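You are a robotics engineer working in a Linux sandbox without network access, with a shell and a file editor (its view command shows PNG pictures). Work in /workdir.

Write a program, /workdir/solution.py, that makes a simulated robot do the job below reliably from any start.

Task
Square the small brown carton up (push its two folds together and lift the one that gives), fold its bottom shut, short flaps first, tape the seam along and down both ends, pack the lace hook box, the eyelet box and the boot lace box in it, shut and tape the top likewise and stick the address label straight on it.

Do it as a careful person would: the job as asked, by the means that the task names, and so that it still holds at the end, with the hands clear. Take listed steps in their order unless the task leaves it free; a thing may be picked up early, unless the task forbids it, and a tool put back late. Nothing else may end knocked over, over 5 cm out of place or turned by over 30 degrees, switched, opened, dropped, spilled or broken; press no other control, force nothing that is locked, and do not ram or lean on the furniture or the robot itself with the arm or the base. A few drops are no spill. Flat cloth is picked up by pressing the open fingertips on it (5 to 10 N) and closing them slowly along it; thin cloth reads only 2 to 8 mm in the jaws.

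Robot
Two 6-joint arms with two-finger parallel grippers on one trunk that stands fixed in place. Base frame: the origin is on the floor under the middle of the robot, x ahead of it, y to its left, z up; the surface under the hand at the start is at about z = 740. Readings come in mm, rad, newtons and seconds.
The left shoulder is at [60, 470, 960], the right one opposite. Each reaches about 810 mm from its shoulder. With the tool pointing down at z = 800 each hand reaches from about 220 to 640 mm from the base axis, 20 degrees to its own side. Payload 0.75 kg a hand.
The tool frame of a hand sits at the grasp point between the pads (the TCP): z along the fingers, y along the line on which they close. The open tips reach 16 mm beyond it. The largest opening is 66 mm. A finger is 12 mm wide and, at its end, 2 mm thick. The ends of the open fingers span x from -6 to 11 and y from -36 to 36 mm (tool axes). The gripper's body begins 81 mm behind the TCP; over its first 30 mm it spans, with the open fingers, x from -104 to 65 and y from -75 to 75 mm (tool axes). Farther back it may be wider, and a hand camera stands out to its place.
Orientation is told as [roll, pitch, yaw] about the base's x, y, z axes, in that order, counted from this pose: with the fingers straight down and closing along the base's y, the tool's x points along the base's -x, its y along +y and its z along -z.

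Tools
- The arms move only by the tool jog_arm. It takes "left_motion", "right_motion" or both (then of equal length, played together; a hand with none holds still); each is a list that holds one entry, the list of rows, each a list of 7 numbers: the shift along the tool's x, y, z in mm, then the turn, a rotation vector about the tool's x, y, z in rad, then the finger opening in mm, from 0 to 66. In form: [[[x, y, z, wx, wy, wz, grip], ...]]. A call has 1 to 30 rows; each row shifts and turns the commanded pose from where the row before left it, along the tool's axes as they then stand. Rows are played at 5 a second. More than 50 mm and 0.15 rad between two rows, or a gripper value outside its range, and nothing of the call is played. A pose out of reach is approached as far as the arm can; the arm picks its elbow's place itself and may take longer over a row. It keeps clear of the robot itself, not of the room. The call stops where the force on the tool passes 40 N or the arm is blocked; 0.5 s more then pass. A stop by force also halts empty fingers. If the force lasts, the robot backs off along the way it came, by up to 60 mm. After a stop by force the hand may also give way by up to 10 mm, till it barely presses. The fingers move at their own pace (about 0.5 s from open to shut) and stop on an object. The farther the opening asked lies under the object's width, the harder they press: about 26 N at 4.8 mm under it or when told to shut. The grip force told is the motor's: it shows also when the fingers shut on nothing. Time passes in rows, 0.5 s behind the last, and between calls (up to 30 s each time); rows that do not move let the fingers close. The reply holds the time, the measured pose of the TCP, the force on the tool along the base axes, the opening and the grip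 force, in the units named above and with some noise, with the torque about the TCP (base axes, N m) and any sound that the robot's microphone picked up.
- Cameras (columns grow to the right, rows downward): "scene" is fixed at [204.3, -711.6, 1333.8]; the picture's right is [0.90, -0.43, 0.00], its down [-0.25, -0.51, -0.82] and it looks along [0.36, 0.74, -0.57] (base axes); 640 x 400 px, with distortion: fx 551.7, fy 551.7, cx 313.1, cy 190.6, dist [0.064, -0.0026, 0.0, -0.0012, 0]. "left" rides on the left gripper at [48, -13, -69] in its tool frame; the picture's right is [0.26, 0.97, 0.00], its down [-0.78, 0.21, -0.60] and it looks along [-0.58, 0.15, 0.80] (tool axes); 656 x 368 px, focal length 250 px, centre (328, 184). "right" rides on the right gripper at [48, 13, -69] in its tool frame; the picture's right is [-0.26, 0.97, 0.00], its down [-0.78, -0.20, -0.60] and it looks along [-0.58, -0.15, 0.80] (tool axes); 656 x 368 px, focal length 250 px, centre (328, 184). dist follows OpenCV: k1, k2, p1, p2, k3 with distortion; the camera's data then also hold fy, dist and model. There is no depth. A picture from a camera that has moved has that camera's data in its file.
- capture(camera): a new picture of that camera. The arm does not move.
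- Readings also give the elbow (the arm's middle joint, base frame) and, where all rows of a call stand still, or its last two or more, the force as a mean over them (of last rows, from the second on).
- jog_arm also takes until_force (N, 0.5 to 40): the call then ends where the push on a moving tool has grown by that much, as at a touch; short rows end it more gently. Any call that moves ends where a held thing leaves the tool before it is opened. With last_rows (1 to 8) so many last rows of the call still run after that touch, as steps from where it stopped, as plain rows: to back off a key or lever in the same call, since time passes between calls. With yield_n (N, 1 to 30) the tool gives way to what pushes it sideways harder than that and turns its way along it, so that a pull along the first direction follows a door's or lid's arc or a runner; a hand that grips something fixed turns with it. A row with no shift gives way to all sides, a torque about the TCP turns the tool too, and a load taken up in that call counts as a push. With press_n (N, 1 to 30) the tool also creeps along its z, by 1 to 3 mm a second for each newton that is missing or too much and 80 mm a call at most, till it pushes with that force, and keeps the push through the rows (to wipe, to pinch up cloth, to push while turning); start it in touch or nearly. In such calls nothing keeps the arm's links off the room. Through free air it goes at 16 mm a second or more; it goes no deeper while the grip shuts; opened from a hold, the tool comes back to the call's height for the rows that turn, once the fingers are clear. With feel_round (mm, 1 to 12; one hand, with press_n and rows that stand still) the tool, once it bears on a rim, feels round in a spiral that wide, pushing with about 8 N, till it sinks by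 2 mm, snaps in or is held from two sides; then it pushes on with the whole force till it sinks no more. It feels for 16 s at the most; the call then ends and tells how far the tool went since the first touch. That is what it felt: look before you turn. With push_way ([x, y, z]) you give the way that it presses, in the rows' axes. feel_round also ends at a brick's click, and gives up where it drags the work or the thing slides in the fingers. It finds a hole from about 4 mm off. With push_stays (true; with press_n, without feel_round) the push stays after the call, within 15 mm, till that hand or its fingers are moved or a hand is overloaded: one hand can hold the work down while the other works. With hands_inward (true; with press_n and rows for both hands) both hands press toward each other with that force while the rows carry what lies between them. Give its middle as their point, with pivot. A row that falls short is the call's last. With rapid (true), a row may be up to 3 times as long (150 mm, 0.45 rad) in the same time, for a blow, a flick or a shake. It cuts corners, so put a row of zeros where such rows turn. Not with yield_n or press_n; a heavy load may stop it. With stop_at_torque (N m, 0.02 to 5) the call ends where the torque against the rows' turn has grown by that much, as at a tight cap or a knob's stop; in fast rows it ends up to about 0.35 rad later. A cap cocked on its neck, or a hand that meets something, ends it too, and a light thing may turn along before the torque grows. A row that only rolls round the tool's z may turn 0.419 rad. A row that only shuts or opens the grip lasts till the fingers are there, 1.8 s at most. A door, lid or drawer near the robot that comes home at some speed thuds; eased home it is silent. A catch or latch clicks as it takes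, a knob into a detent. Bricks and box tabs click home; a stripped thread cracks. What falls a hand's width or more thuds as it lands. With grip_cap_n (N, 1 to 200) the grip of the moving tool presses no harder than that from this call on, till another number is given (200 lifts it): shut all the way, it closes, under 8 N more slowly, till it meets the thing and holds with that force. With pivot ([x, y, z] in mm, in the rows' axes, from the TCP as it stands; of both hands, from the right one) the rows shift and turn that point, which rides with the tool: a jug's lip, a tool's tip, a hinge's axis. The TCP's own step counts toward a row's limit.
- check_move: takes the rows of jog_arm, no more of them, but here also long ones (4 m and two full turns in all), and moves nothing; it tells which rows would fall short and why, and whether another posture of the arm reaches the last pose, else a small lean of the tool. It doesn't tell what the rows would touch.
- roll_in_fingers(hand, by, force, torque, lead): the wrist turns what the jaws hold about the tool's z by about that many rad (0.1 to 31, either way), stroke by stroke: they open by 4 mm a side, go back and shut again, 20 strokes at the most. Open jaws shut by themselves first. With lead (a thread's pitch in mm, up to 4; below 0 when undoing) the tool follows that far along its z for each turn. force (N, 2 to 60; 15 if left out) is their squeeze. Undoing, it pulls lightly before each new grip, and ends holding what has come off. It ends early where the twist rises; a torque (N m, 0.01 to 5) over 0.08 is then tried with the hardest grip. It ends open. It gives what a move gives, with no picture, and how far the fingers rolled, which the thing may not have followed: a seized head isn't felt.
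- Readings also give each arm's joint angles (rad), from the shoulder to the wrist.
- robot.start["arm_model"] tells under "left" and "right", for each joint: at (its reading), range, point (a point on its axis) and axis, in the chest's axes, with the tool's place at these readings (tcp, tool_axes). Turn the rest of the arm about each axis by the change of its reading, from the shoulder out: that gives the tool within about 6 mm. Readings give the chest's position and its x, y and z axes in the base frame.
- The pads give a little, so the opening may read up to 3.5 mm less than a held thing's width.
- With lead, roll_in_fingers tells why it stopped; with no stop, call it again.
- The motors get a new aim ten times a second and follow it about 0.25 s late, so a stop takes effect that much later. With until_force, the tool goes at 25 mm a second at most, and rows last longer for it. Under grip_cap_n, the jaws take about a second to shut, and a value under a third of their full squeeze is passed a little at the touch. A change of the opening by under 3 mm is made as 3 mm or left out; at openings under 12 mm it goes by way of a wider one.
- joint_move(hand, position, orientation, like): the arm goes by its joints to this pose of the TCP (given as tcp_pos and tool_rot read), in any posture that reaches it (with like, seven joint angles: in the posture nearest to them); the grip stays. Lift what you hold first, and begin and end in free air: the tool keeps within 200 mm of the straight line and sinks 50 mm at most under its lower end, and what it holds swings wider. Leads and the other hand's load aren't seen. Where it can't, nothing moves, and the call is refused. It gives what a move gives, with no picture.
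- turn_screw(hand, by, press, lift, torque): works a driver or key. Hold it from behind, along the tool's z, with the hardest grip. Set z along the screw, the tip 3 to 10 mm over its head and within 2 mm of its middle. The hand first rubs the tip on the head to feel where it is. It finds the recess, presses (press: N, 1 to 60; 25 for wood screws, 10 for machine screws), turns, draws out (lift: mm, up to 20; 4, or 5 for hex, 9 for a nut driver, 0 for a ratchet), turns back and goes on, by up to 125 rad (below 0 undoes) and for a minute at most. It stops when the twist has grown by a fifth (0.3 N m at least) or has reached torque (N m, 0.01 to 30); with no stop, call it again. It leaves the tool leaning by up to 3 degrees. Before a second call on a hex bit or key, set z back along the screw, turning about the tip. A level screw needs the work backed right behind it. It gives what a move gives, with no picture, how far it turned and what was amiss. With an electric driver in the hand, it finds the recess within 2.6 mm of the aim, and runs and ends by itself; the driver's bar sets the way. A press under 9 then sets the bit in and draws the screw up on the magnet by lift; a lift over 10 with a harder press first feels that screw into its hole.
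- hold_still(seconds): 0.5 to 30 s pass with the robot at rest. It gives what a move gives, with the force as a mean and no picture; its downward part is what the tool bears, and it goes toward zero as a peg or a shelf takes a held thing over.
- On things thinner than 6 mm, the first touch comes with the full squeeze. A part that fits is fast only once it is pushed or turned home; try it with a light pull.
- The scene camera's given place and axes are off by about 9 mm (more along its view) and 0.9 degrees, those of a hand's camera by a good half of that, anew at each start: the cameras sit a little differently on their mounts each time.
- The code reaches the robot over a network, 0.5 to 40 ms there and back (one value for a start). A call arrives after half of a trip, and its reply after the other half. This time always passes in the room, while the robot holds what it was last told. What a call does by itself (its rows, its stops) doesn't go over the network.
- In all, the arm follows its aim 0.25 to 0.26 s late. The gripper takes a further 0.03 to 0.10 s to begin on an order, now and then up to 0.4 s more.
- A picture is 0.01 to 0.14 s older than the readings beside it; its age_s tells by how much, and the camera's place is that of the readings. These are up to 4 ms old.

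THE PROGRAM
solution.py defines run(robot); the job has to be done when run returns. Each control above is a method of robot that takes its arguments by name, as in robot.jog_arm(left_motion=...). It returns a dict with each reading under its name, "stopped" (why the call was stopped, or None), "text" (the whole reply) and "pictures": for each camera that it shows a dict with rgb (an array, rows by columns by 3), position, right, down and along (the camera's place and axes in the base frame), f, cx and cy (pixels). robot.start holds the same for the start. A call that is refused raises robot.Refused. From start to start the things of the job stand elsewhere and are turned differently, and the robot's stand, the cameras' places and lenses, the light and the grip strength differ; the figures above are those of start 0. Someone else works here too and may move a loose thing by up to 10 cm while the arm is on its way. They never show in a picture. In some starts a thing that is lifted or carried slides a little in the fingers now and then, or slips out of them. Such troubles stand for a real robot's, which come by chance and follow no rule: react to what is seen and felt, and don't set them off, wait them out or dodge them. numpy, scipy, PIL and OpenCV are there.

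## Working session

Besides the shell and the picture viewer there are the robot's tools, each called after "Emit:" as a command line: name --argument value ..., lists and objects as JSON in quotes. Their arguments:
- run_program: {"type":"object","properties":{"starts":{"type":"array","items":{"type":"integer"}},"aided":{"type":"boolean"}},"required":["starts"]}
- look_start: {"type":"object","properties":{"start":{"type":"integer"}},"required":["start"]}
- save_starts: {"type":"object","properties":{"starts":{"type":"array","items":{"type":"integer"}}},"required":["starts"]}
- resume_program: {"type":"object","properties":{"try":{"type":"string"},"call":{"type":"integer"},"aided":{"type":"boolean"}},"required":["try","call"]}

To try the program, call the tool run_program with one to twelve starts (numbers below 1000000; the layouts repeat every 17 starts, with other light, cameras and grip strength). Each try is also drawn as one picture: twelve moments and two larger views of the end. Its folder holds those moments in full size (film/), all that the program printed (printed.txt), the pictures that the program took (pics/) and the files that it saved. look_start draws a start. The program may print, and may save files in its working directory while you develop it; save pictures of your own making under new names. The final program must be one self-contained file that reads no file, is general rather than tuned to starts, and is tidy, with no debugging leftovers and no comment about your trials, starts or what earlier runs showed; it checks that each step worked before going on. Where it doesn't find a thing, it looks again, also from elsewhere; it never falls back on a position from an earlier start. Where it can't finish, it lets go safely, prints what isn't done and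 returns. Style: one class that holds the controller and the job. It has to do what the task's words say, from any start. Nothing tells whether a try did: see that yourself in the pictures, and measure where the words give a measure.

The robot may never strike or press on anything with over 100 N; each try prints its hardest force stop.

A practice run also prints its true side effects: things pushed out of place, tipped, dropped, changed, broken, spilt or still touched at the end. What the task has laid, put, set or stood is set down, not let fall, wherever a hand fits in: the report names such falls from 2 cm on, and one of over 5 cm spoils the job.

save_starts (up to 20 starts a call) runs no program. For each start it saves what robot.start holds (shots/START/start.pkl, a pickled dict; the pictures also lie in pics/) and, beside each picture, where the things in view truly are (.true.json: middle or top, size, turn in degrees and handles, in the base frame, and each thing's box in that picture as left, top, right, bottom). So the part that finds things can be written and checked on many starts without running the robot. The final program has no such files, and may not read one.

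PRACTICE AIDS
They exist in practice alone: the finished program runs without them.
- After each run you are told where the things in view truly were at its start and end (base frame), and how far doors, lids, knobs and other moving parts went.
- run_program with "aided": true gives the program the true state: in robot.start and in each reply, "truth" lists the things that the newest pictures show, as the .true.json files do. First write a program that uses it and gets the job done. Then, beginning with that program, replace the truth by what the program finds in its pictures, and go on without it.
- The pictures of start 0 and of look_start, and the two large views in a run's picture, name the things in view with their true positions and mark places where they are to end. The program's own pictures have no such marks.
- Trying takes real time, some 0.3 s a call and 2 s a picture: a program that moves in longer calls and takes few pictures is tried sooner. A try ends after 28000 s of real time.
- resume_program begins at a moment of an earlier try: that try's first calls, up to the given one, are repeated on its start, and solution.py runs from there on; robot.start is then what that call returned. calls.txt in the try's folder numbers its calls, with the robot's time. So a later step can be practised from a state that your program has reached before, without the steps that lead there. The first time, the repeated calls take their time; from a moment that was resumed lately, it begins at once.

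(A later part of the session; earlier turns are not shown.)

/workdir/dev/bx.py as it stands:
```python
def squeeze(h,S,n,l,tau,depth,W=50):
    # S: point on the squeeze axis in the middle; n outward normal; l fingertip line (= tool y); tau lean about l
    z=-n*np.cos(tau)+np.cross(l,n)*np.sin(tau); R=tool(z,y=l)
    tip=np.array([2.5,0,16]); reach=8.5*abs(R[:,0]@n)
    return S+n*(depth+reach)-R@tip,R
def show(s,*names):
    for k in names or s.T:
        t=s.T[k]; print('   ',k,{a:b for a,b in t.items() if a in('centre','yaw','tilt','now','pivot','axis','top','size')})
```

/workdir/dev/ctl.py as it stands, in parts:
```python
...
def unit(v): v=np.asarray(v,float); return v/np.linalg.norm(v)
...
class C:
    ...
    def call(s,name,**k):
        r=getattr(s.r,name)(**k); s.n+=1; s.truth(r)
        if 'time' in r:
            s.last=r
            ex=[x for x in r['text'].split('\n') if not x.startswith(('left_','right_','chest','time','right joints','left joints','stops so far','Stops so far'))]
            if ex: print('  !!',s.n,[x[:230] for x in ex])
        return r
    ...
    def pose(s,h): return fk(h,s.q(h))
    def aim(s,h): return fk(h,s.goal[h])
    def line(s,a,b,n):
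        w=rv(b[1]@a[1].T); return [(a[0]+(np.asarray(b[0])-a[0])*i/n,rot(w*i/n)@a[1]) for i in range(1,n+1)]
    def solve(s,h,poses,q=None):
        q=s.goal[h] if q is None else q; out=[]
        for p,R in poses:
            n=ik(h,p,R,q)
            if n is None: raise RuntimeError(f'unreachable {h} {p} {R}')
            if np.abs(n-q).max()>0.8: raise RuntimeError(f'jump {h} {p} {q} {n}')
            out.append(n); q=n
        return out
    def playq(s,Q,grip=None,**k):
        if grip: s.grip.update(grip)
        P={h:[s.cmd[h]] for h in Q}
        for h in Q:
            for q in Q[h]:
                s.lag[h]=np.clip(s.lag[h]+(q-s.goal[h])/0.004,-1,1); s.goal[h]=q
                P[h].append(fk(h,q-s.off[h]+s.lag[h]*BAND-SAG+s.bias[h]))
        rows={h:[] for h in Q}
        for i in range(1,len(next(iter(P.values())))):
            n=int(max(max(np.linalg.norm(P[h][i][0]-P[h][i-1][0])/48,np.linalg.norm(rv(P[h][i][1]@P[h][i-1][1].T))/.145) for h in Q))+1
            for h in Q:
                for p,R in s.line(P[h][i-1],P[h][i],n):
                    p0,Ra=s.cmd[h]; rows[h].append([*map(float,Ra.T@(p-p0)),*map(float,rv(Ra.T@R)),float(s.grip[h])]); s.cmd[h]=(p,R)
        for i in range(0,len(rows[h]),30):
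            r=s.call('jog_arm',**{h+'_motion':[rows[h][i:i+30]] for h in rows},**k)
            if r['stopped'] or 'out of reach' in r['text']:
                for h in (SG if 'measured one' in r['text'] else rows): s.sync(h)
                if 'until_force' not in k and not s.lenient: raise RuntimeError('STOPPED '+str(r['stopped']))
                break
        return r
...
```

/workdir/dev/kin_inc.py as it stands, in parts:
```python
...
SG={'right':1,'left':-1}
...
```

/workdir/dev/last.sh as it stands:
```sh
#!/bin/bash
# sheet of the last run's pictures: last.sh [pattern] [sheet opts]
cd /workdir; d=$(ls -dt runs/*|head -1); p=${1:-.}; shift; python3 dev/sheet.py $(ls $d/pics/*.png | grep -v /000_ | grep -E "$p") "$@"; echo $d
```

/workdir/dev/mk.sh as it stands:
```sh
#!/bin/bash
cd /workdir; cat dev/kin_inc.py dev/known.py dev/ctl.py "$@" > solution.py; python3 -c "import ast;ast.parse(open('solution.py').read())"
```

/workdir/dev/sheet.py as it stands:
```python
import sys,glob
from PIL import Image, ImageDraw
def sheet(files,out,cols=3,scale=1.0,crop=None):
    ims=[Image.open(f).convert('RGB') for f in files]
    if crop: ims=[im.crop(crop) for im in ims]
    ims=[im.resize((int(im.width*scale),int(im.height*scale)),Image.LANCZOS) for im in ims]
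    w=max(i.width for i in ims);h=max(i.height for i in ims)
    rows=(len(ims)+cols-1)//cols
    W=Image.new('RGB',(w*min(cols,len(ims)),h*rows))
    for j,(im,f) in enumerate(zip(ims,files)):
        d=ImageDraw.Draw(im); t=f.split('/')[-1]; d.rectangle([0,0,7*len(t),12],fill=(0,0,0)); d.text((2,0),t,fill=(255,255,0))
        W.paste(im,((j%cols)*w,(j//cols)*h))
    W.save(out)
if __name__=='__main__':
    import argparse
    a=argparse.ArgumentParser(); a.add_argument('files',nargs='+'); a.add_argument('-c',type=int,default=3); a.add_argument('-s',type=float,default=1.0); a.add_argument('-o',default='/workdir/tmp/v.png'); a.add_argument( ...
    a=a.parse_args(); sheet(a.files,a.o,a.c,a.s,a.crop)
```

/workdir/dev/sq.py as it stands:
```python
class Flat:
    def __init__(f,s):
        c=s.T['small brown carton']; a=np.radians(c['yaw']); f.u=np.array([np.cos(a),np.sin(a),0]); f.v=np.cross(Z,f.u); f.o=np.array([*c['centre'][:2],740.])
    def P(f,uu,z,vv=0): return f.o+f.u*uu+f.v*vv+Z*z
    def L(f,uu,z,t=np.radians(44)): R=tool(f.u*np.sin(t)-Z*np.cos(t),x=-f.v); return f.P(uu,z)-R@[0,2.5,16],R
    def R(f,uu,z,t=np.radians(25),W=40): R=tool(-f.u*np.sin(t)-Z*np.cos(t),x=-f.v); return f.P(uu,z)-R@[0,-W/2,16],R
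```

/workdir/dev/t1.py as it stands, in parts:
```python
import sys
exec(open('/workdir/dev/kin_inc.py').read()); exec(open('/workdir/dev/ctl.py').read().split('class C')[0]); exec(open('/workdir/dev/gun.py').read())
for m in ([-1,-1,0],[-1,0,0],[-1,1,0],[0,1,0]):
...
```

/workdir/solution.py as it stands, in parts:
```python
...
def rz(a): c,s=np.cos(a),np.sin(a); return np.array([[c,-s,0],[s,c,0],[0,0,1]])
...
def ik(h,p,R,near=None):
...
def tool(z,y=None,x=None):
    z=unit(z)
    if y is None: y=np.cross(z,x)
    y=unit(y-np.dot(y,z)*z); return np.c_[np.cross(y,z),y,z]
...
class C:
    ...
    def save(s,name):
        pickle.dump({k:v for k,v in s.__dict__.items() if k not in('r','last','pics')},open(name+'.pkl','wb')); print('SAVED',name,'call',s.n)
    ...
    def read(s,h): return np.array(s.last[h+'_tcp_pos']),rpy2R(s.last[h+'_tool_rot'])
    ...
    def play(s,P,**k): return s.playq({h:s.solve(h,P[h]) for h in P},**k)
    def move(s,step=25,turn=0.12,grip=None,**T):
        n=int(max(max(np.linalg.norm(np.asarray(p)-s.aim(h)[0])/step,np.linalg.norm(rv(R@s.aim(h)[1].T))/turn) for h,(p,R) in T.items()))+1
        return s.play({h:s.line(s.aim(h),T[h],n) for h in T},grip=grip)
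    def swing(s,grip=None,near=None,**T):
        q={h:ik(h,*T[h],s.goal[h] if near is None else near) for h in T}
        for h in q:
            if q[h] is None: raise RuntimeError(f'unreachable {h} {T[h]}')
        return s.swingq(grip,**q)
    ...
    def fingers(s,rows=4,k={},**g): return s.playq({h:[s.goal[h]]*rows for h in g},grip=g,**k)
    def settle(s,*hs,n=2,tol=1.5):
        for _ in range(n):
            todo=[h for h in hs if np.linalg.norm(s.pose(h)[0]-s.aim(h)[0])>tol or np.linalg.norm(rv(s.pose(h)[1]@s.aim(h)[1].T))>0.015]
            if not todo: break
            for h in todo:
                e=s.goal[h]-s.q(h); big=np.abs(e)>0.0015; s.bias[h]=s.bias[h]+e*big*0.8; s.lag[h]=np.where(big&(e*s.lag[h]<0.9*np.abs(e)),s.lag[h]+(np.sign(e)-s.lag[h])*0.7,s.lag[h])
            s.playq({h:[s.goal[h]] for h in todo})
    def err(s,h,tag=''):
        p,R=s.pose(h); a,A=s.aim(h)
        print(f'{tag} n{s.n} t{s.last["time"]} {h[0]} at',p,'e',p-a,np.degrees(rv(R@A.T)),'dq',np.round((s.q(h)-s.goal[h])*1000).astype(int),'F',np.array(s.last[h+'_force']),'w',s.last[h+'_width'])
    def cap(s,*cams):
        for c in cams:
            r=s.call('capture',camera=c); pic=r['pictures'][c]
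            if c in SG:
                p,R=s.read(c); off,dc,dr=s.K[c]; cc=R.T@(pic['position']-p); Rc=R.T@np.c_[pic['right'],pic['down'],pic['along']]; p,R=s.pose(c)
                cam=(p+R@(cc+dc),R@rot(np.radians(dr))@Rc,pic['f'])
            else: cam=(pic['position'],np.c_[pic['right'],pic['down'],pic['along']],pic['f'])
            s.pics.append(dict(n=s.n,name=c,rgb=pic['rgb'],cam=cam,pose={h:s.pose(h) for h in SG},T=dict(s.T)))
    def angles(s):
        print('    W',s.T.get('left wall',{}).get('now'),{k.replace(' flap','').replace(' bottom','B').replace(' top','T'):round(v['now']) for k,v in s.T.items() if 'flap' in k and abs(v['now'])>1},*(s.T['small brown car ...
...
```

Emit:
resume_program --try "023_start5" --call 65 --aided true

```text
start 5: the program ran to its end; ended at 192 s after 18 calls; force stops 0; side effects: none; picture: runs/026_start5/film.png
truly, at the start (base frame, mm): small brown carton middle [405.0, -157.0, 742.0], turned -93.0 degrees; lace hook box middle [316.0, 203.0, 766.0], turned -86.0 degrees; small brown carton inside top [361.0, -155.0, 813.0], turned -93.0 degrees; eyelet box middle [321.0, 117.0, 765.0], turned -86.0 degrees; boot lace box middle [327.0, 33.0, 764.0], turned -86.0 degrees; address label middle [461.0, 171.0, 815.0], turned -101.0 degrees; small brown carton back wall middle [398.0, -297.0, 751.0], turned to 178.0 degrees (shut 90.0, open 0.0); small brown carton left wall middle [407.0, -127.0, 748.0], turned to 2.0 degrees (shut 90.0, open 0.0); small brown carton left bottom flap middle [325.0, -122.0, 748.0], turned to 0.0 degrees (shut 90.0, open 0.0); small brown carton front bottom flap middle [319.0, -152.0, 742.0], turned to 0.0 degrees (shut 90.0, open 0.0); small brown carton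 back bottom flap middle [312.0, -292.0, 751.0], turned to 0.0 degrees (shut 90.0, open 0.0); small brown carton right wall middle [396.0, -327.0, 744.0], turned to 2.0 degrees (shut 90.0, open 0.0); small brown carton right bottom flap middle [314.0, -322.0, 744.0], turned to -0.0 degrees (shut 90.0, open 0.0); small brown carton left top flap middle [489.0, -131.0, 748.0], turned to 0.0 degrees (shut 90.0, open 0.0); small brown carton front top flap middle [492.0, -162.0, 742.0], turned to 0.0 degrees (shut 90.0, open 0.0); small brown carton back top flap middle [484.0, -301.0, 751.0], turned to 0.0 degrees (shut 90.0, open 0.0)
truly, at the end (base frame, mm): small brown carton middle [491.0, -211.0, 742.0], turned -83.0 degrees; lace hook box middle [316.0, 203.0, 766.0], turned -86.0 degrees; small brown carton inside top [447.0, -216.0, 813.0], turned -83.0 degrees; eyelet box middle [321.0, 117.0, 765.0], turned -86.0 degrees; boot lace box middle [326.0, 34.0, 764.0], turned -86.0 degrees; address label middle [461.0, 171.0, 815.0], turned -101.0 degrees; small brown carton back bottom flap middle [409.0, -226.0, 873.0], turned to 20.6 degrees (shut 90.0, open 0.0); small brown carton right bottom flap middle [422.0, -324.0, 813.0], turned to 0.1 degrees (shut 90.0, open 0.0); small brown carton front bottom flap middle [406.0, -221.0, 742.0], turned to 1.2 degrees (shut 90.0, open 0.0); small brown carton left bottom flap middle [398.0, -122.0, 814.0], turned to -0.0 degrees (shut 90.0, open 0.0); small brown carton back wall middle [492.0, -216.0, 885.0], turned to 92.2 degrees (shut 90.0, open 0.0); small brown carton right wall middle [504.0, -315.0, 814.0], turned to 87.8 degrees (shut 90.0, open 0.0); small brown carton left wall middle [480.0, -112.0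, 814.0], turned to 87.8 degrees (shut 90.0, open 0.0); label feeder middle [486.0, 167.0, 777.0], turned -101.0 degrees; goods board middle [321.0, 119.0, 744.0], turned -86.0 degrees; small brown carton left top flap middle [562.0, -103.0, 814.0], turned to -0.0 degrees (shut 90.0, open 0.0)
truly, parts that move: small brown carton back wall turns from 90 (shut) to 0 (open) degrees: 178 at the start, 87.3 to 178 on the way, 92.2 at the end; small brown carton left wall turns from 90 (shut) to 0 (open) degrees: 2 at the start, 2 to 92.7 on the way, 87.8 at the end; small brown carton left bottom flap turns from 90 (shut) to 0 (open) degrees: 0 at the start, 0 to 0 on the way, -0 at the end; small brown carton front bottom flap turns from 90 (shut) to 0 (open) degrees: 0 at the start, 0 to 1.4 on the way, 1.2 at the end; small brown carton back bottom flap turns from 90 (shut) to 0 (open) degrees: 0 at the start, 0 to 51.5 on the way, 20.6 at the end; small brown carton right wall turns from 90 (shut) to 0 (open) degrees: 2 at the start, 2 to 92.7 on the way, 87.8 at the end; small brown carton right bottom flap turns from 90 (shut) to 0 (open) degrees: -0 at the start, -0 to 0.1 on the way, 0.1 at the end; small brown carton left top flap turns from 90 (shut) to 0 (open) degrees: 0 at the start, 0 to 0 on the way, -0 at the end
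in90 93.3 [-4.8 -5.4  8.8]
    W 92.7 {'frontB': 1, 'backB': 52} [446.0, -217.0, 742.0] -84.0 0
rel 96.2 [ 1.8  1.7 -8.6]
    W 90.2 {'frontB': 1, 'backB': 25} [457.0, -216.0, 742.0] -83.0 0
held 129.7 [ 0.2 -0.8  1.7]
    W 90.1 {'frontB': 1, 'backB': 25} [458.0, -216.0, 742.0] -83.0 0
rel 132.6 [ 1.4  2.9 -8. ]
    W 90.1 {'frontB': 1, 'backB': 25} [458.0, -216.0, 742.0] -83.0 0
later 153.1 [ 1.8  1.2 -3.6]
    W 90.1 {'frontB': 1, 'backB': 25} [458.0, -216.0, 742.0] -83.0 0
in140 157.7 [-3.2 -6.5  6. ]
    W 88.2 {'frontB': 1, 'backB': 22} [490.0, -212.0, 745.0] -83.0 2
rel 191.7 [ 3.5  7.  -9. ]
    W 87.8 {'frontB': 1, 'backB': 21} [491.0, -211.0, 742.0] -83.0 0
SAVED a call 83
```

```bash
cd /workdir
cat > dev/e9.py <<'E'
def standpath(f,c,az,sg):
    u0,v0=f.u,f.v; u1=-np.array([np.cos(az),np.sin(az),0]); v1=np.cross(Z,u1); dy=np.arctan2(np.cross(u0,u1)[2],u0@u1)
    def hold(H,yaw,el,back=38):
        u=rz(yaw)@u0; v=rz(yaw)@v0; z=v*np.cos(el)-Z*np.sin(el); R=tool(z,x=sg*u); return H-z*back-R[:,0]*2.5,R
    H0=f.P(0,145,-50); c=np.array([*c,740.]); piv=c-v1*72; H1=piv+v1*-15+Z*240
    e0=np.radians(15); e1=np.radians(90)
    A=[hold(H0+(H1-H0)*np.array([t*t,t*t,np.sin(t*np.pi/2)]),dy*t*t,e0+(e1-e0)*t) for t in np.linspace(0,1,26)[1:]]
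    B=[hold(piv+v1*(144-1.15*(144-223*np.sin(a)))+Z*(223*np.cos(a)+1),dy,e1) for a in np.radians(np.linspace(4,40.2,14))]
    return hold(H0,0,e0,130),hold(H0,0,e0),A,B
def job(robot,box):
    s=C(robot,state='/workdir/runs/023_start5/a.pkl'); box.append(s)
    f=Flat(s); pre,at,A,B=standpath(f,(370,-270),np.radians(35),1)
    s.swing(right=(pre[0]+Z*110,tool(f.v-Z,x=f.u)),grip=dict(right=40)); s.move(right=pre); s.move(right=at); s.settle('right'); s.err('right'); s.fingers(right=0); s.err('right'); s.cap('scene'); s.angles()
    for P in (A[:12],A[12:],B[:7],B[7:]):
        s.play({'right':P}); s.err('right'); s.cap('scene'); s.angles()
    s.fingers(right=40); s.move(right=(B[-1][0]+Z*90,B[-1][1])); s.cap('scene'); s.angles(); show(s,'small brown carton','back wall','left wall'); s.save('a')
E
dev/mk.sh dev/sq.py dev/bx.py dev/e9.py; python3 - <<'E'
exec(open('/workdir/solution.py').read())
class S: T={'small brown carton':dict(centre=[412,-223,742],yaw=-89)}
f=Flat(S)
for sg in (1,-1):
  pre,at,A,B=standpath(f,(370,-270),np.radians(35),sg); q=None
  for p,R in [pre,at]+A[::6]+B[::6]:
    q=ik('right',p,R,q); print(sg,p,p-200*R[:,2],None if q is None else np.degrees(q))
E
```

```text
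1 [ 236.4 -223.6  918.6] [  43.3 -226.9  970.4] [ 93.9  11.2 143.9 -80.9  77.6  64.5]
1 [ 325.3 -222.   894.8] [ 132.1 -225.4  946.6] [  73.6   17.8  141.5 -101.    69.9   68.9]
1 [ 325.8 -221.9  902.7] [ 135.6 -224.9  964.5] [ 72.9  13.9 141.2 -98.7  66.2  64.1]
1 [ 328.2 -217.6  947.8] [ 166.7 -208.  1065.3] [ 67.8  -0.9 131.6 -70.2  54.5  28.1]
1 [ 329.6 -209.2  985. ] [ 215.6 -180.5 1146.8] [ 61.7  -1.6 114.1 -39.5  63.8   2.7]
1 [ 329.1 -201.1 1009.5] [ 276.3 -169.  1199.7] [ 54.3   3.1  97.8 -18.3  78.3  -0.7]
1 [ 322.1 -197.3 1018. ] [ 322.1 -197.3 1218. ] [46.1  4.  93.2 -0.  82.9 11.1]
1 [ 328.6 -206.5 1001.5] [ 328.6 -206.5 1201.5] [44.4  4.1 96.2 -0.  79.7  9.4]
1 [ 370.4 -266.2  987.6] [ 370.4 -266.2 1187.6] [33.3  3.7 99.4 -0.  76.9 -1.7]
1 [ 407.7 -319.5  956.1] [ 407.7 -319.5 1156.1] [ 23.4   6.6 101.8  -0.   71.6 -11.6]
-1 [ 236.5 -228.6  918.6] [  43.3 -231.9  970.4] [  94.    10.7  144.9  -81.    77.6 -115. ]
-1 [ 325.4 -227.   894.8] [ 132.2 -230.4  946.6] [  73.2   17.4  142.5 -101.5   69.9 -110.4]
-1 [ 325.8 -226.9  902.7] [ 135.7 -229.9  964.5] [  72.5   13.4  142.2  -99.2   66.1 -115.3]
-1 [ 327.9 -222.6  947.8] [ 166.4 -213.  1065.3] [  67.5   -1.7  132.5  -70.5   54.2 -151.8]
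-1 [ 328.4 -214.   985. ] [ 214.4 -185.3 1146.8] [ 61.5  -2.5 115.1 140.5 -63.5   2.7]
-1 [ 326.5 -205.4 1009.5] [ 273.7 -173.2 1199.7] [ 54.2   2.2  98.9 161.6 -78.1  -0.7]
-1 [ 318.1 -200.2 1018. ] [ 318.1 -200.2 1218. ] [  46.3    3.    94.3   -0.    82.6 -168.7]
-1 [ 324.5 -209.4 1001.5] [ 324.5 -209.4 1201.5] [  44.6    3.1   97.4   -0.    79.5 -170.4]
-1 [ 366.3 -269.   987.6] [ 366.3 -269.  1187.6] None
-1 [ 403.6 -322.4  956.1] [ 403.6 -322.4 1156.1] [ 23.2   5.8 103.   -0.   71.3 168.2]
```

```bash
cd /workdir; sed -i 's/hold(H0,0,e0,130)/hold(H0,0,e0,100)/' dev/e9.py; dev/mk.sh dev/sq.py dev/bx.py dev/e9.py
```

```text
(no output)
```

Emit:
resume_program --try "023_start5" --call 65 --aided true

```text
start 5: the program ran to its end; ended at 107 s after 17 calls; force stops 0; side effects: none; picture: runs/027_start5/film.png
truly, at the start (base frame, mm): small brown carton middle [405.0, -157.0, 742.0], turned -93.0 degrees; lace hook box middle [316.0, 203.0, 766.0], turned -86.0 degrees; small brown carton inside top [361.0, -155.0, 813.0], turned -93.0 degrees; eyelet box middle [321.0, 117.0, 765.0], turned -86.0 degrees; boot lace box middle [327.0, 33.0, 764.0], turned -86.0 degrees; address label middle [461.0, 171.0, 815.0], turned -101.0 degrees; small brown carton back wall middle [398.0, -297.0, 751.0], turned to 178.0 degrees (shut 90.0, open 0.0); small brown carton left wall middle [407.0, -127.0, 748.0], turned to 2.0 degrees (shut 90.0, open 0.0); small brown carton left bottom flap middle [325.0, -122.0, 748.0], turned to 0.0 degrees (shut 90.0, open 0.0); small brown carton front bottom flap middle [319.0, -152.0, 742.0], turned to 0.0 degrees (shut 90.0, open 0.0); small brown carton back bottom flap middle [312.0, -292.0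, 751.0], turned to 0.0 degrees (shut 90.0, open 0.0); small brown carton right wall middle [396.0, -327.0, 744.0], turned to 2.0 degrees (shut 90.0, open 0.0); small brown carton right bottom flap middle [314.0, -322.0, 744.0], turned to -0.0 degrees (shut 90.0, open 0.0); small brown carton left top flap middle [489.0, -131.0, 748.0], turned to 0.0 degrees (shut 90.0, open 0.0); small brown carton front top flap middle [492.0, -162.0, 742.0], turned to 0.0 degrees (shut 90.0, open 0.0); small brown carton back top flap middle [484.0, -301.0, 751.0], turned to 0.0 degrees (shut 90.0, open 0.0)
truly, at the end (base frame, mm): small brown carton middle [354.0, -182.0, 861.0], turned -145.0 degrees; lace hook box middle [316.0, 203.0, 766.0], turned -86.0 degrees; small brown carton inside top [395.0, -241.0, 906.0], turned -145.0 degrees; eyelet box middle [321.0, 117.0, 765.0], turned -86.0 degrees; boot lace box middle [326.0, 34.0, 764.0], turned -86.0 degrees; address label middle [461.0, 171.0, 815.0], turned -101.0 degrees; small brown carton back bottom flap middle [405.0, -316.0, 948.0], turned to -0.0 degrees (shut 90.0, open 0.0); small brown carton right bottom flap middle [295.0, -307.0, 944.0], turned to 0.1 degrees (shut 90.0, open 0.0); small brown carton left bottom flap middle [463.0, -191.0, 944.0], turned to -0.0 degrees (shut 90.0, open 0.0); small brown carton back wall middle [405.0, -316.0, 861.0], turned to 104.5 degrees (shut 90.0, open 0.0); small brown carton front bottom flap middle [354.0, -182.0, 948.0], turned to 0.0 degrees (shut 90.0, open 0.0); small brown carton right wall middle [295.0, -307.0, 861.0], turned to 75.5 degrees (shut 90.0, open 0.0); small brown carton left wall middle [463.0, -191.0, 861.0], turned to 75.5 degrees (shut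 90.0, open 0.0); label feeder middle [486.0, 167.0, 777.0], turned -101.0 degrees; goods board middle [321.0, 119.0, 744.0], turned -86.0 degrees; small brown carton back top flap middle [404.0, -315.0, 775.0], turned to 1.4 degrees (shut 90.0, open 0.0)
truly, parts that move: small brown carton back wall turns from 90 (shut) to 0 (open) degrees: 178 at the start, 89.8 to 178 on the way, 104.5 at the end; small brown carton left wall turns from 90 (shut) to 0 (open) degrees: 2 at the start, 2 to 90.2 on the way, 75.5 at the end; small brown carton left bottom flap turns from 90 (shut) to 0 (open) degrees: 0 at the start, 0 to 0 on the way, -0 at the end; small brown carton front bottom flap turns from 90 (shut) to 0 (open) degrees: 0 at the start, 0 to 0 on the way, 0 at the end; small brown carton back bottom flap turns from 90 (shut) to 0 (open) degrees: 0 at the start, -13.1 to 6.6 on the way, -0 at the end; small brown carton right wall turns from 90 (shut) to 0 (open) degrees: 2 at the start, 2 to 90.2 on the way, 75.5 at the end; small brown carton right bottom flap turns from 90 (shut) to 0 (open) degrees: -0 at the start, -0 to 0.1 on the way, 0.1 at the end; small brown carton left top flap turns from 90 (shut) to 0 (open) degrees: 0 at the start, 0 to 0 on the way, -0 at the end
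 n69 t91.5 r at [ 326.1 -221.3  894.5] e [ 0.9  0.7 -0.4] [ 0.2 -0.2  0.2] dq [ -3   4   0 -10   1   9] F [-1.9 -6.7  4. ] w 40.0
 n70 t93.0 r at [ 326.2 -221.1  894.4] e [ 1.   0.9 -0.5] [ 0.2 -0.3  0.1] dq [-2  7 -3 -8  4  8] F [-1.6 -6.   5.1] w 3.1
    W 90.1 {'backB': -8} [428.0, -222.0, 742.0] -89.0 0
 n72 t96.0 r at [ 331.6 -210.6  982.9] e [2.1 0.1 3.4] [ 0.4 -1.   0.3] dq [ -1  -7   3 -17  -7   7] F [-3.9 -8.9 -0.9] w 2.9
    W 79.0 {'backB': -13} [341.0, -188.0, 799.0] -102.0 32
 n74 t99.2 r at [ 324.1 -196.4 1015.2] e [ 2.   0.9 -2.8] [-0.1  0.1 -0.3] dq [-2  9 -2  0 -5  4] F [ 8.4 10.6  3. ] w 2.3
    W 75.2 {'backB': -2, 'frontT': 1} [271.0, -66.0, 907.0] -145.0 88
 n76 t101.1 r at [ 370.4 -265.   986. ] e [ 0.   1.2 -1.6] [0.4 0.  0. ] dq [ 0  1  4  6 -9 -2] F [3.5 3.8 2.9] w 2.3
    W 75.2 {'backB': -2, 'frontT': 1} [317.0, -134.0, 879.0] -144.0 88
 n78 t103.0 r at [ 415.7 -328.5  961.8] e [ 2.4 -1.  12.4] [ 0.9 -1.5 -0.3] dq [ -7 -26  -8   5   4  -3] F [-1.6 -2.4 22.9] w 2.4
    W 75.4 {'backB': 7, 'frontT': 1, 'backT': 6} [359.0, -191.0, 877.0] -144.0 97
    W 75.5 {'frontT': 1, 'backT': 1} [354.0, -182.0, 861.0] -145.0 90
    small brown carton {'centre': [354.0, -182.0, 861.0], 'size': [200.0, 101.0, 4.0], 'yaw': -145.0, 'tilt': 90}
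    back wall {'centre': [405.0, -316.0, 861.0], 'axis': [0.0, 0.0, 1.0], 'pivot': [321.0, -372.0, 861.0], 'now': 104.5}
    left wall {'centre': [463.0, -191.0, 861.0], 'axis': [0.0, 0.0, 1.0], 'pivot': [486.0, -258.0, 861.0], 'now': 75.5}
SAVED a call 82
```

```bash
cd /workdir
cat > dev/st.py <<'E'
def standpath(f,c,az):
    u0,v0=f.u,f.v; u1=-np.array([np.cos(az),np.sin(az),0]); v1=np.cross(Z,u1); dy=np.arctan2(np.cross(u0,u1)[2],u0@u1)
    def hold(H,yaw,el,back=38):
        u=rz(yaw)@u0; v=rz(yaw)@v0; z=v*np.cos(el)-Z*np.sin(el); R=tool(z,x=u); return H-z*back-R[:,0]*2.5,R
    H0=f.P(0,145,-50); e0=np.radians(12); e1=np.radians(90); H1=f.P(0,235,-10); H2=np.array([*c,740.])+v1*72+Z*171
    A=[hold(H0+(H1-H0)*np.array([t,t,np.sin(min(1,t*1.6)*np.pi/2)]),0,e0+(e1-e0)*t) for t in np.linspace(0,1,20)[1:]]
    return hold(H0,0,e0,100),hold(H0,0,e0),A,hold(H2+Z*30,dy,e1),hold(H2,dy,e1)
def standup(s,c,az):
    f=Flat(s); pre,at,A,B,E=standpath(f,c,np.radians(az))
    s.swing(right=(pre[0]+Z*110,tool(f.v-Z,x=f.u)),grip=dict(right=40)); s.move(right=pre); s.move(right=at); s.settle('right'); s.fingers(right=0)
    s.play({'right':A}); s.cap('scene'); s.angles(); s.move(right=B,step=15,turn=.08); s.settle('right'); s.move(right=E,step=8); s.err('right')
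    s.fingers(right=40); s.move(right=(E[0]+Z*90,E[1])); s.cap('scene'); s.angles()
class Up:
    # upright box from the truth; u left->right wall, v front->back wall
    def __init__(b,s,flip=False):
        t=s.T['small brown carton']; a=np.radians(t['yaw']); b.u=np.array([np.cos(a),np.sin(a),0]); b.v=np.cross(Z,b.u)*(-1 if flip else 1)
        W=np.radians(s.T['left wall']['now']); b.w=b.u*np.cos(W)+b.v*np.sin(W)
        b.c=np.array(t['centre'])+b.v*1.75+b.w*70+Z*50
    def P(b,uu,vv,z=0): return b.c+b.u*uu+b.w*vv+Z*z
def foldpath(H,n,xside,a0,a1,r=56):
    # H hinge point, n inward; the outer fingertip's pad corner rides on the flap's outer face
    P=[];G=[]
    for a in np.radians(np.linspace(a0,a1,int(abs(a1-a0)/6)+2)):
        R=tool(-Z,x=xside); W=np.interp(np.degrees(a),[0,25,45,70],[3,5,10,26])
        d=n*np.sin(a)+Z*np.cos(a); o=-n*np.cos(a)+Z*np.sin(a)
        P.append((H+d*r+o*3.5+n*W/2-R@[2.5,0,16],R)); G.append(W)
    return P,G
E
cat > dev/e10.py <<'E'
def job(robot,box):
    s=C(robot,state='/workdir/runs/023_start5/a.pkl'); box.append(s)
    standup(s,(345,-205),35); s.save('a'); b=Up(s); print(b.c)
    def look(t): s.cap('scene'); print(t,s.last['time'],np.array(s.last['right_force']),s.last['right_width']); s.angles()
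    H=b.P(-100,0); n=unit(np.cross(b.w,Z)); 
    P,G=foldpath(H,n,b.w,0,0); p,R=P[0]; s.move(right=(p+Z*50,R),grip=dict(right=30)); s.move(right=(p,R),step=12); s.settle('right')
    s.fingers(right=0,k=dict(grip_cap_n=8)); look('pinch')
    P,G=foldpath(H,n,b.w,0,42); s.play({'right':P}); look('42')
    P,G=foldpath(H,n,b.w,42,90); s.playq({'right':s.solve('right',P)},grip=G); look('90')
    P,G=foldpath(H,n,b.w,90,120); s.playq({'right':s.solve('right',P)},grip=G); look('120')
    s.call('hold_still',seconds=30); p,R=P[-1]; s.move(right=(p+Z*120,R),step=12); look('rel'); s.save('b')
E
python3 - <<'E'
s=open('/workdir/dev/ctl.py').read()
s=s.replace("""        if grip: s.grip.update(grip)
        P={h:[s.cmd[h]] for h in Q}""","""        G=grip if isinstance(grip,list) else None
        if grip and not G: s.grip.update(grip)
        P={h:[s.cmd[h]] for h in Q}""")
s=s.replace("""            for h in Q:
                for p,R in s.line(P[h][i-1]""","""            for h in Q:
                if G: s.grip[h]=G[i-1]
                for p,R in s.line(P[h][i-1]""")
open('/workdir/dev/ctl.py','w').write(s)
E
dev/mk.sh dev/sq.py dev/bx.py dev/st.py dev/e10.py
```

```text
(no output)
```

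Emit:
resume_program --try "023_start5" --call 65 --aided true

```text
start 5: the program ran to its end; ended at 154 s after 27 calls; force stops 0; side effects: none; picture: runs/028_start5/film.png
truly, at the start (base frame, mm): small brown carton middle [405.0, -157.0, 742.0], turned -93.0 degrees; lace hook box middle [316.0, 203.0, 766.0], turned -86.0 degrees; small brown carton inside top [361.0, -155.0, 813.0], turned -93.0 degrees; eyelet box middle [321.0, 117.0, 765.0], turned -86.0 degrees; boot lace box middle [327.0, 33.0, 764.0], turned -86.0 degrees; address label middle [461.0, 171.0, 815.0], turned -101.0 degrees; small brown carton back wall middle [398.0, -297.0, 751.0], turned to 178.0 degrees (shut 90.0, open 0.0); small brown carton left wall middle [407.0, -127.0, 748.0], turned to 2.0 degrees (shut 90.0, open 0.0); small brown carton left bottom flap middle [325.0, -122.0, 748.0], turned to 0.0 degrees (shut 90.0, open 0.0); small brown carton front bottom flap middle [319.0, -152.0, 742.0], turned to 0.0 degrees (shut 90.0, open 0.0); small brown carton back bottom flap middle [312.0, -292.0, 751.0], turned to 0.0 degrees (shut 90.0, open 0.0); small brown carton right wall middle [396.0, -327.0, 744.0], turned to 2.0 degrees (shut 90.0, open 0.0); small brown carton right bottom flap middle [314.0, -322.0, 744.0], turned to -0.0 degrees (shut 90.0, open 0.0); small brown carton left top flap middle [489.0, -131.0, 748.0], turned to 0.0 degrees (shut 90.0, open 0.0); small brown carton front top flap middle [492.0, -162.0, 742.0], turned to 0.0 degrees (shut 90.0, open 0.0); small brown carton back top flap middle [484.0, -301.0, 751.0], turned to 0.0 degrees (shut 90.0, open 0.0)
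truly, at the end (base frame, mm): small brown carton middle [259.0, -184.0, 861.0], turned -143.0 degrees; lace hook box middle [316.0, 203.0, 766.0], turned -86.0 degrees; small brown carton inside top [302.0, -241.0, 906.0], turned -143.0 degrees; eyelet box middle [321.0, 117.0, 765.0], turned -86.0 degrees; boot lace box middle [326.0, 34.0, 764.0], turned -86.0 degrees; address label middle [461.0, 171.0, 815.0], turned -101.0 degrees; small brown carton left bottom flap middle [381.0, -181.0, 944.0], turned to 0.1 degrees (shut 90.0, open 0.0); small brown carton front bottom flap middle [259.0, -184.0, 948.0], turned to 0.0 degrees (shut 90.0, open 0.0); small brown carton back bottom flap middle [341.0, -301.0, 948.0], turned to 0.6 degrees (shut 90.0, open 0.0); small brown carton left wall middle [381.0, -181.0, 861.0], turned to 87.6 degrees (shut 90.0, open 0.0); small brown carton back wall middle [341.0, -302.0, 861.0], turned to 92.4 degrees (shut 90.0, open 0.0); small brown carton right bottom flap middle [219.0, -305.0, 944.0], turned to 0.1 degrees (shut 90.0, open 0.0); label feeder middle [486.0, 167.0, 777.0], turned -101.0 degrees; goods board middle [321.0, 119.0, 744.0], turned -86.0 degrees; small brown carton left top flap middle [381.0, -181.0, 779.0], turned to -0.0 degrees (shut 90.0, open 0.0); small brown carton right wall middle [219.0, -305.0, 861.0], turned to 87.6 degrees (shut 90.0, open 0.0)
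truly, parts that move: small brown carton back wall turns from 90 (shut) to 0 (open) degrees: 178 at the start, 89.8 to 178 on the way, 92.4 at the end; small brown carton left wall turns from 90 (shut) to 0 (open) degrees: 2 at the start, 2 to 90.2 on the way, 87.6 at the end; small brown carton left bottom flap turns from 90 (shut) to 0 (open) degrees: 0 at the start, -0.4 to 6.2 on the way, 0.1 at the end; small brown carton front bottom flap turns from 90 (shut) to 0 (open) degrees: 0 at the start, 0 to 0 on the way, 0 at the end; small brown carton back bottom flap turns from 90 (shut) to 0 (open) degrees: 0 at the start, -7.9 to 0.6 on the way, 0.6 at the end; small brown carton right wall turns from 90 (shut) to 0 (open) degrees: 2 at the start, 2 to 90.2 on the way, 87.6 at the end; small brown carton right bottom flap turns from 90 (shut) to 0 (open) degrees: -0 at the start, -0 to 0.1 on the way, 0.1 at the end; small brown carton left top flap turns from 90 (shut) to 0 (open) degrees: 0 at the start, 0 to 0 on the way, -0 at the end
    W 88.8 {'backB': -2, 'frontT': 1} [263.0, -223.0, 917.0] -89.0 88
 n76 t103.2 r at [ 388.8 -263.8  950.4] e [ 0.5 -1.2  1.4] [-0.2 -0.5  0.4] dq [ 0 -6  3 -8 -3 -4] F [0.1 0.2 5. ] w 2.3
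    W 88.6 {'frontT': 1} [305.0, -147.0, 861.0] -144.0 90
SAVED a call 79
[ 345.8 -206.   911. ]
pinch 113.6 [4.6 3.2 0.2] 3.1
    W 88.6 {'frontT': 1} [305.0, -148.0, 862.0] -144.0 90
42 116.0 [11.6 10.2  8.7] 3.5
    W 88.1 {'leftB': 6, 'frontT': 1} [281.0, -168.0, 861.0] -143.0 90
90 118.7 [ 1.1 -0.7  2.2] 25.3
    W 87.7 {'leftB': 2, 'frontT': 1} [259.0, -185.0, 861.0] -143.0 90
120 120.6 [-7.4 -7.9  4.9] 25.3
    W 87.7 {'frontT': 1} [258.0, -185.0, 861.0] -143.0 90
rel 153.6 [ 0.6  0.  -6.3] 25.3
    W 87.6 {'frontT': 1} [259.0, -184.0, 861.0] -143.0 90
SAVED b call 92
```

```bash
cd /workdir; dev/last.sh scene -c 4 -s 0.6
```

```text
runs/028_start5
```

View /workdir/tmp/v.png

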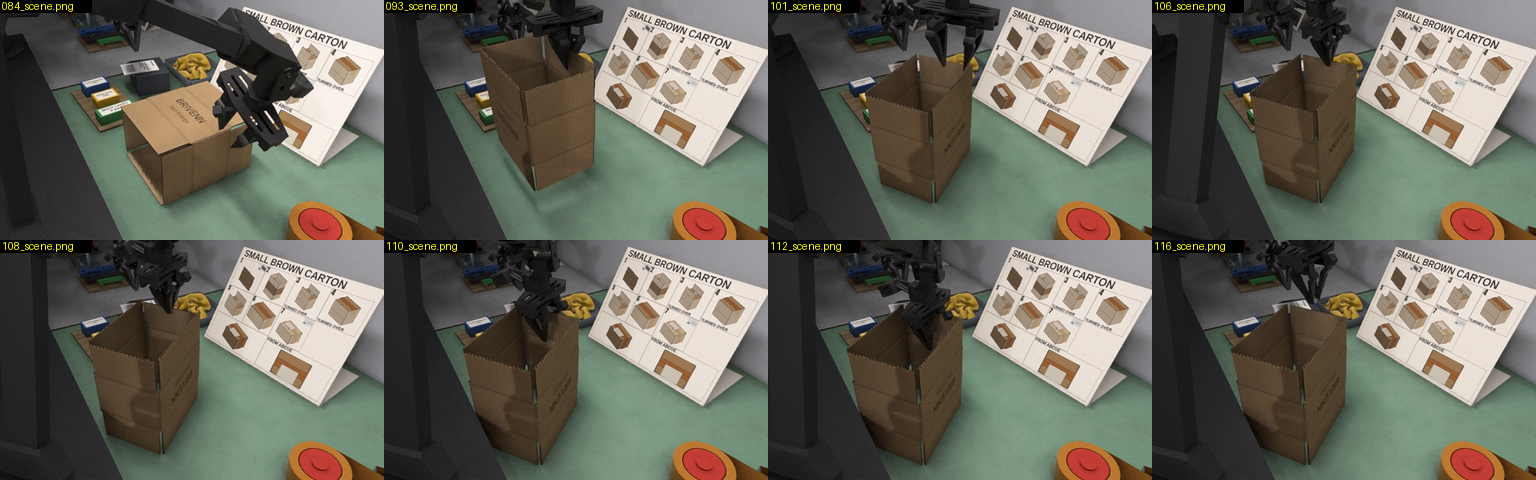

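```bash
cd /workdir
cat >> dev/st.py <<'E'
def pusher(H,n,a,r,el,gap=0,yaw=0):
    # open fingertips (line along the hinge) on the outer face of a flap turned by a; n inward; el tool's angle below level
    a=np.radians(a); el=np.radians(el); d=n*np.sin(a)+Z*np.cos(a); o=-n*np.cos(a)+Z*np.sin(a)
    R=tool(n*np.cos(el)-Z*np.sin(el),x=n*np.sin(el)+Z*np.cos(el)); k=R[:,0]@o
    return H+d*r+o*(3.5+gap)-R@[-6 if k>0 else 11,0,16],R
E
cat > dev/e11.py <<'E'
def job(robot,box):
    s=C(robot,state='/workdir/runs/023_start5/a.pkl'); box.append(s)
    standup(s,(345,-190),92); s.save('a'); b=Up(s); print(b.c)
    def look(t): s.cap('scene'); print(t,s.last['time'],np.array(s.last['left_force']),np.array(s.last['right_force'])); s.angles()
    def both(a,r,el,gap=0): return dict(left=pusher(b.P(-100,0),b.u,a,r,el,gap),right=pusher(b.P(100,0),-b.u,a,r,el,gap))
    def arc(a0,a1):
        T=[both(a,np.interp(a,[0,60,135],[50,50,36]),np.interp(a,[0,60,135],[35,45,65])) for a in np.linspace(a0,a1,int(abs(a1-a0)/5)+2)]
        s.play({h:[t[h] for t in T] for h in SG})
    s.swing(**both(0,110,35,50),grip=dict(left=40,right=40)); s.move(**both(0,50,35,15)); s.settle('left','right')
    for a0,a1 in ((0,45),(45,90),(90,115),(115,135)): arc(a0,a1); look(a1)
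    s.call('hold_still',seconds=30); arc(135,60); s.move(**both(30,130,45,30)); look('rel'); s.save('b')
E
dev/mk.sh dev/sq.py dev/bx.py dev/st.py dev/e11.py
```

```text
(no output)
```

Emit:
resume_program --try "023_start5" --call 65 --aided true

```text
start 5: the program ran to its end; ended at 158 s after 30 calls; force stops 0; side effects: none; picture: runs/029_start5/film.png
truly, at the start (base frame, mm): small brown carton middle [405.0, -157.0, 742.0], turned -93.0 degrees; lace hook box middle [316.0, 203.0, 766.0], turned -86.0 degrees; small brown carton inside top [361.0, -155.0, 813.0], turned -93.0 degrees; eyelet box middle [321.0, 117.0, 765.0], turned -86.0 degrees; boot lace box middle [327.0, 33.0, 764.0], turned -86.0 degrees; address label middle [461.0, 171.0, 815.0], turned -101.0 degrees; small brown carton back wall middle [398.0, -297.0, 751.0], turned to 178.0 degrees (shut 90.0, open 0.0); small brown carton left wall middle [407.0, -127.0, 748.0], turned to 2.0 degrees (shut 90.0, open 0.0); small brown carton left bottom flap middle [325.0, -122.0, 748.0], turned to 0.0 degrees (shut 90.0, open 0.0); small brown carton front bottom flap middle [319.0, -152.0, 742.0], turned to 0.0 degrees (shut 90.0, open 0.0); small brown carton back bottom flap middle [312.0, -292.0, 751.0], turned to 0.0 degrees (shut 90.0, open 0.0); small brown carton right wall middle [396.0, -327.0, 744.0], turned to 2.0 degrees (shut 90.0, open 0.0); small brown carton right bottom flap middle [314.0, -322.0, 744.0], turned to -0.0 degrees (shut 90.0, open 0.0); small brown carton left top flap middle [489.0, -131.0, 748.0], turned to 0.0 degrees (shut 90.0, open 0.0); small brown carton front top flap middle [492.0, -162.0, 742.0], turned to 0.0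 degrees (shut 90.0, open 0.0); small brown carton back top flap middle [484.0, -301.0, 751.0], turned to 0.0 degrees (shut 90.0, open 0.0)
truly, at the end (base frame, mm): small brown carton middle [273.0, -202.0, 861.0], turned -86.0 degrees; lace hook box middle [316.0, 203.0, 766.0], turned -86.0 degrees; small brown carton inside top [345.0, -197.0, 906.0], turned -86.0 degrees; eyelet box middle [321.0, 117.0, 765.0], turned -86.0 degrees; boot lace box middle [326.0, 34.0, 764.0], turned -86.0 degrees; address label middle [461.0, 171.0, 815.0], turned -101.0 degrees; small brown carton left bottom flap middle [339.0, -130.0, 923.0], turned to 64.9 degrees (shut 90.0, open 0.0); small brown carton right bottom flap middle [351.0, -269.0, 925.0], turned to 62.2 degrees (shut 90.0, open 0.0); small brown carton front bottom flap middle [274.0, -202.0, 948.0], turned to 0.7 degrees (shut 90.0, open 0.0); small brown carton back bottom flap middle [417.0, -196.0, 948.0], turned to 0.4 degrees (shut 90.0, open 0.0); small brown carton left wall middle [337.0, -98.0, 861.0], turned to 87.9 degrees (shut 90.0, open 0.0); small brown carton right wall middle [353.0, -301.0, 861.0], turned to 87.9 degrees (shut 90.0, open 0.0); small brown carton back wall middle [417.0, -196.0, 861.0], turned to 92.1 degrees (shut 90.0, open 0.0); small brown carton left top flap middle [337.0, -98.0, 779.0], turned to -0.0 degrees (shut 90.0, open 0.0); small brown carton right top flap middle [353.0, -301.0, 779.0], turned to 0.1 degrees (shut 90.0, open 0.0); small brown carton front top flap middle [274.0, -202.0, 775.0], turned to 1.5 degrees (shut 90.0, open 0.0)
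truly, parts that move: small brown carton back wall turns from 90 (shut) to 0 (open) degrees: 178 at the start, 89.7 to 178 on the way, 92.1 at the end; small brown carton left wall turns from 90 (shut) to 0 (open) degrees: 2 at the start, 2 to 90.3 on the way, 87.9 at the end; small brown carton left bottom flap turns from 90 (shut) to 0 (open) degrees: 0 at the start, 0 to 108.8 on the way, 64.9 at the end; small brown carton front bottom flap turns from 90 (shut) to 0 (open) degrees: 0 at the start, 0 to 0.7 on the way, 0.7 at the end; small brown carton back bottom flap turns from 90 (shut) to 0 (open) degrees: 0 at the start, -8.1 to 0.7 on the way, 0.4 at the end; small brown carton right wall turns from 90 (shut) to 0 (open) degrees: 2 at the start, 2 to 90.3 on the way, 87.9 at the end; small brown carton right bottom flap turns from 90 (shut) to 0 (open) degrees: -0 at the start, -0 to 104.9 on the way, 62.2 at the end; small brown carton left top flap turns from 90 (shut) to 0 (open) degrees: 0 at the start, 0 to 0 on the way, -0 at the end
    W 88.9 {'backB': -2, 'frontT': 1} [264.0, -222.0, 917.0] -88.0 88
 n76 t101.4 r at [ 417.8 -186.4  950.6] e [ 1.  -1.4  1.6] [ 0.  -0.7  0.5] dq [ 0 -9  8 -8 -9 -8] F [ 6.5  3.6 12.7] w 2.3
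    W 88.7 {'frontT': 1} [274.0, -195.0, 861.0] -87.0 90
SAVED a call 79
[ 345.7 -192.8  911. ]
45 116.2 [-10.6  20.5  -1.3] [ 0.3 -5.8 -6.2]
    W 88.5 {'leftB': 43, 'rightB': 44, 'frontT': 1} [273.0, -202.0, 861.0] -86.0 90
90 118.9 [-10.5  19.5   0.1] [-9.1 -3.1  3.7]
    W 88.4 {'leftB': 76, 'rightB': 79, 'frontT': 1} [273.0, -203.0, 861.0] -86.0 90
115 120.8 [-6.   9.5  1.4] [-8.5 -3.1  2.8]
    W 88.4 {'leftB': 97, 'rightB': 97, 'frontT': 1} [273.0, -203.0, 861.0] -86.0 90
135 122.6 [-10.6  17.6   1.7] [-8.4 -3.6 10.4]
    W 88.3 {'leftB': 109, 'rightB': 105, 'frontT': 1} [273.0, -203.0, 861.0] -86.0 90
rel 158.3 [-0.9  1.3 -6.5] [ 0.   2.  -6.6]
    W 87.9 {'leftB': 65, 'rightB': 62, 'frontT': 2} [273.0, -202.0, 861.0] -86.0 90
SAVED b call 95
```

```bash
cd /workdir; dev/last.sh scene -c 4 -s 0.6
```

```text
runs/029_start5
```

View /workdir/tmp/v.png

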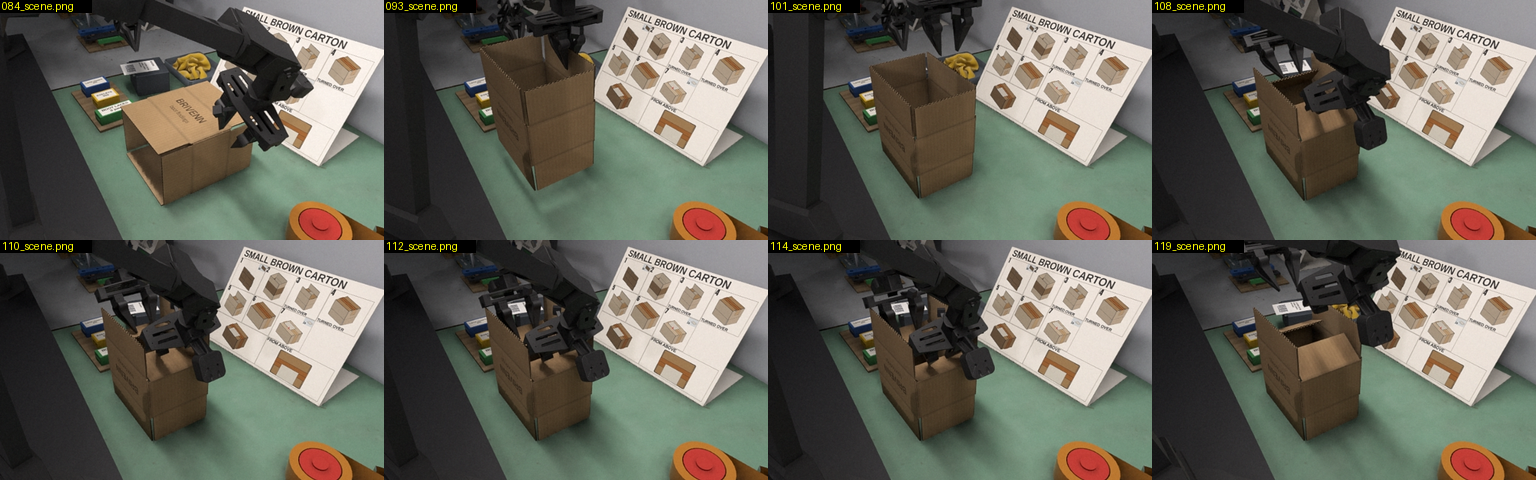

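```bash
cd /workdir
cat > dev/e12.py <<'E'
def job(robot,box):
    s=C(robot,state='/workdir/runs/029_start5/a.pkl'); box.append(s)
    b=Up(s); print(b.c)
    def look(t):
        s.cap('scene'); print(t,s.last['time'],np.array(s.last['left_force']),np.array(s.last['right_force']),*(s.pose(h)[0]-s.aim(h)[0] for h in ('left','right'))); s.angles()
    def both(a,r,el,gap=0): return dict(left=pusher(b.P(-100,0,-3.5),b.u,a,r,el,gap),right=pusher(b.P(100,0,-3.5),-b.u,a,r,el,gap))
    def arc(a0,a1):
        T=[both(a,np.interp(a,[0,60,135],[52,52,44]),np.interp(a,[0,60,135],[35,45,68])) for a in np.linspace(a0,a1,int(abs(a1-a0)/5)+2)]
        s.play({h:[t[h] for t in T] for h in SG})
    s.swing(**both(0,110,35,50),grip=dict(left=30,right=30)); s.move(**both(0,50,35,15)); s.settle('left','right')
    for a0,a1 in ((0,90),(90,120),(120,135),(135,150),(150,165)): arc(a0,a1); look(a1)
    s.call('hold_still',seconds=30); s.call('hold_still',seconds=30); arc(165,60); s.move(**both(30,130,45,30)); look('rel'); s.save('b')
E
dev/mk.sh dev/sq.py dev/bx.py dev/st.py dev/e12.py
```

```text
(no output)
```

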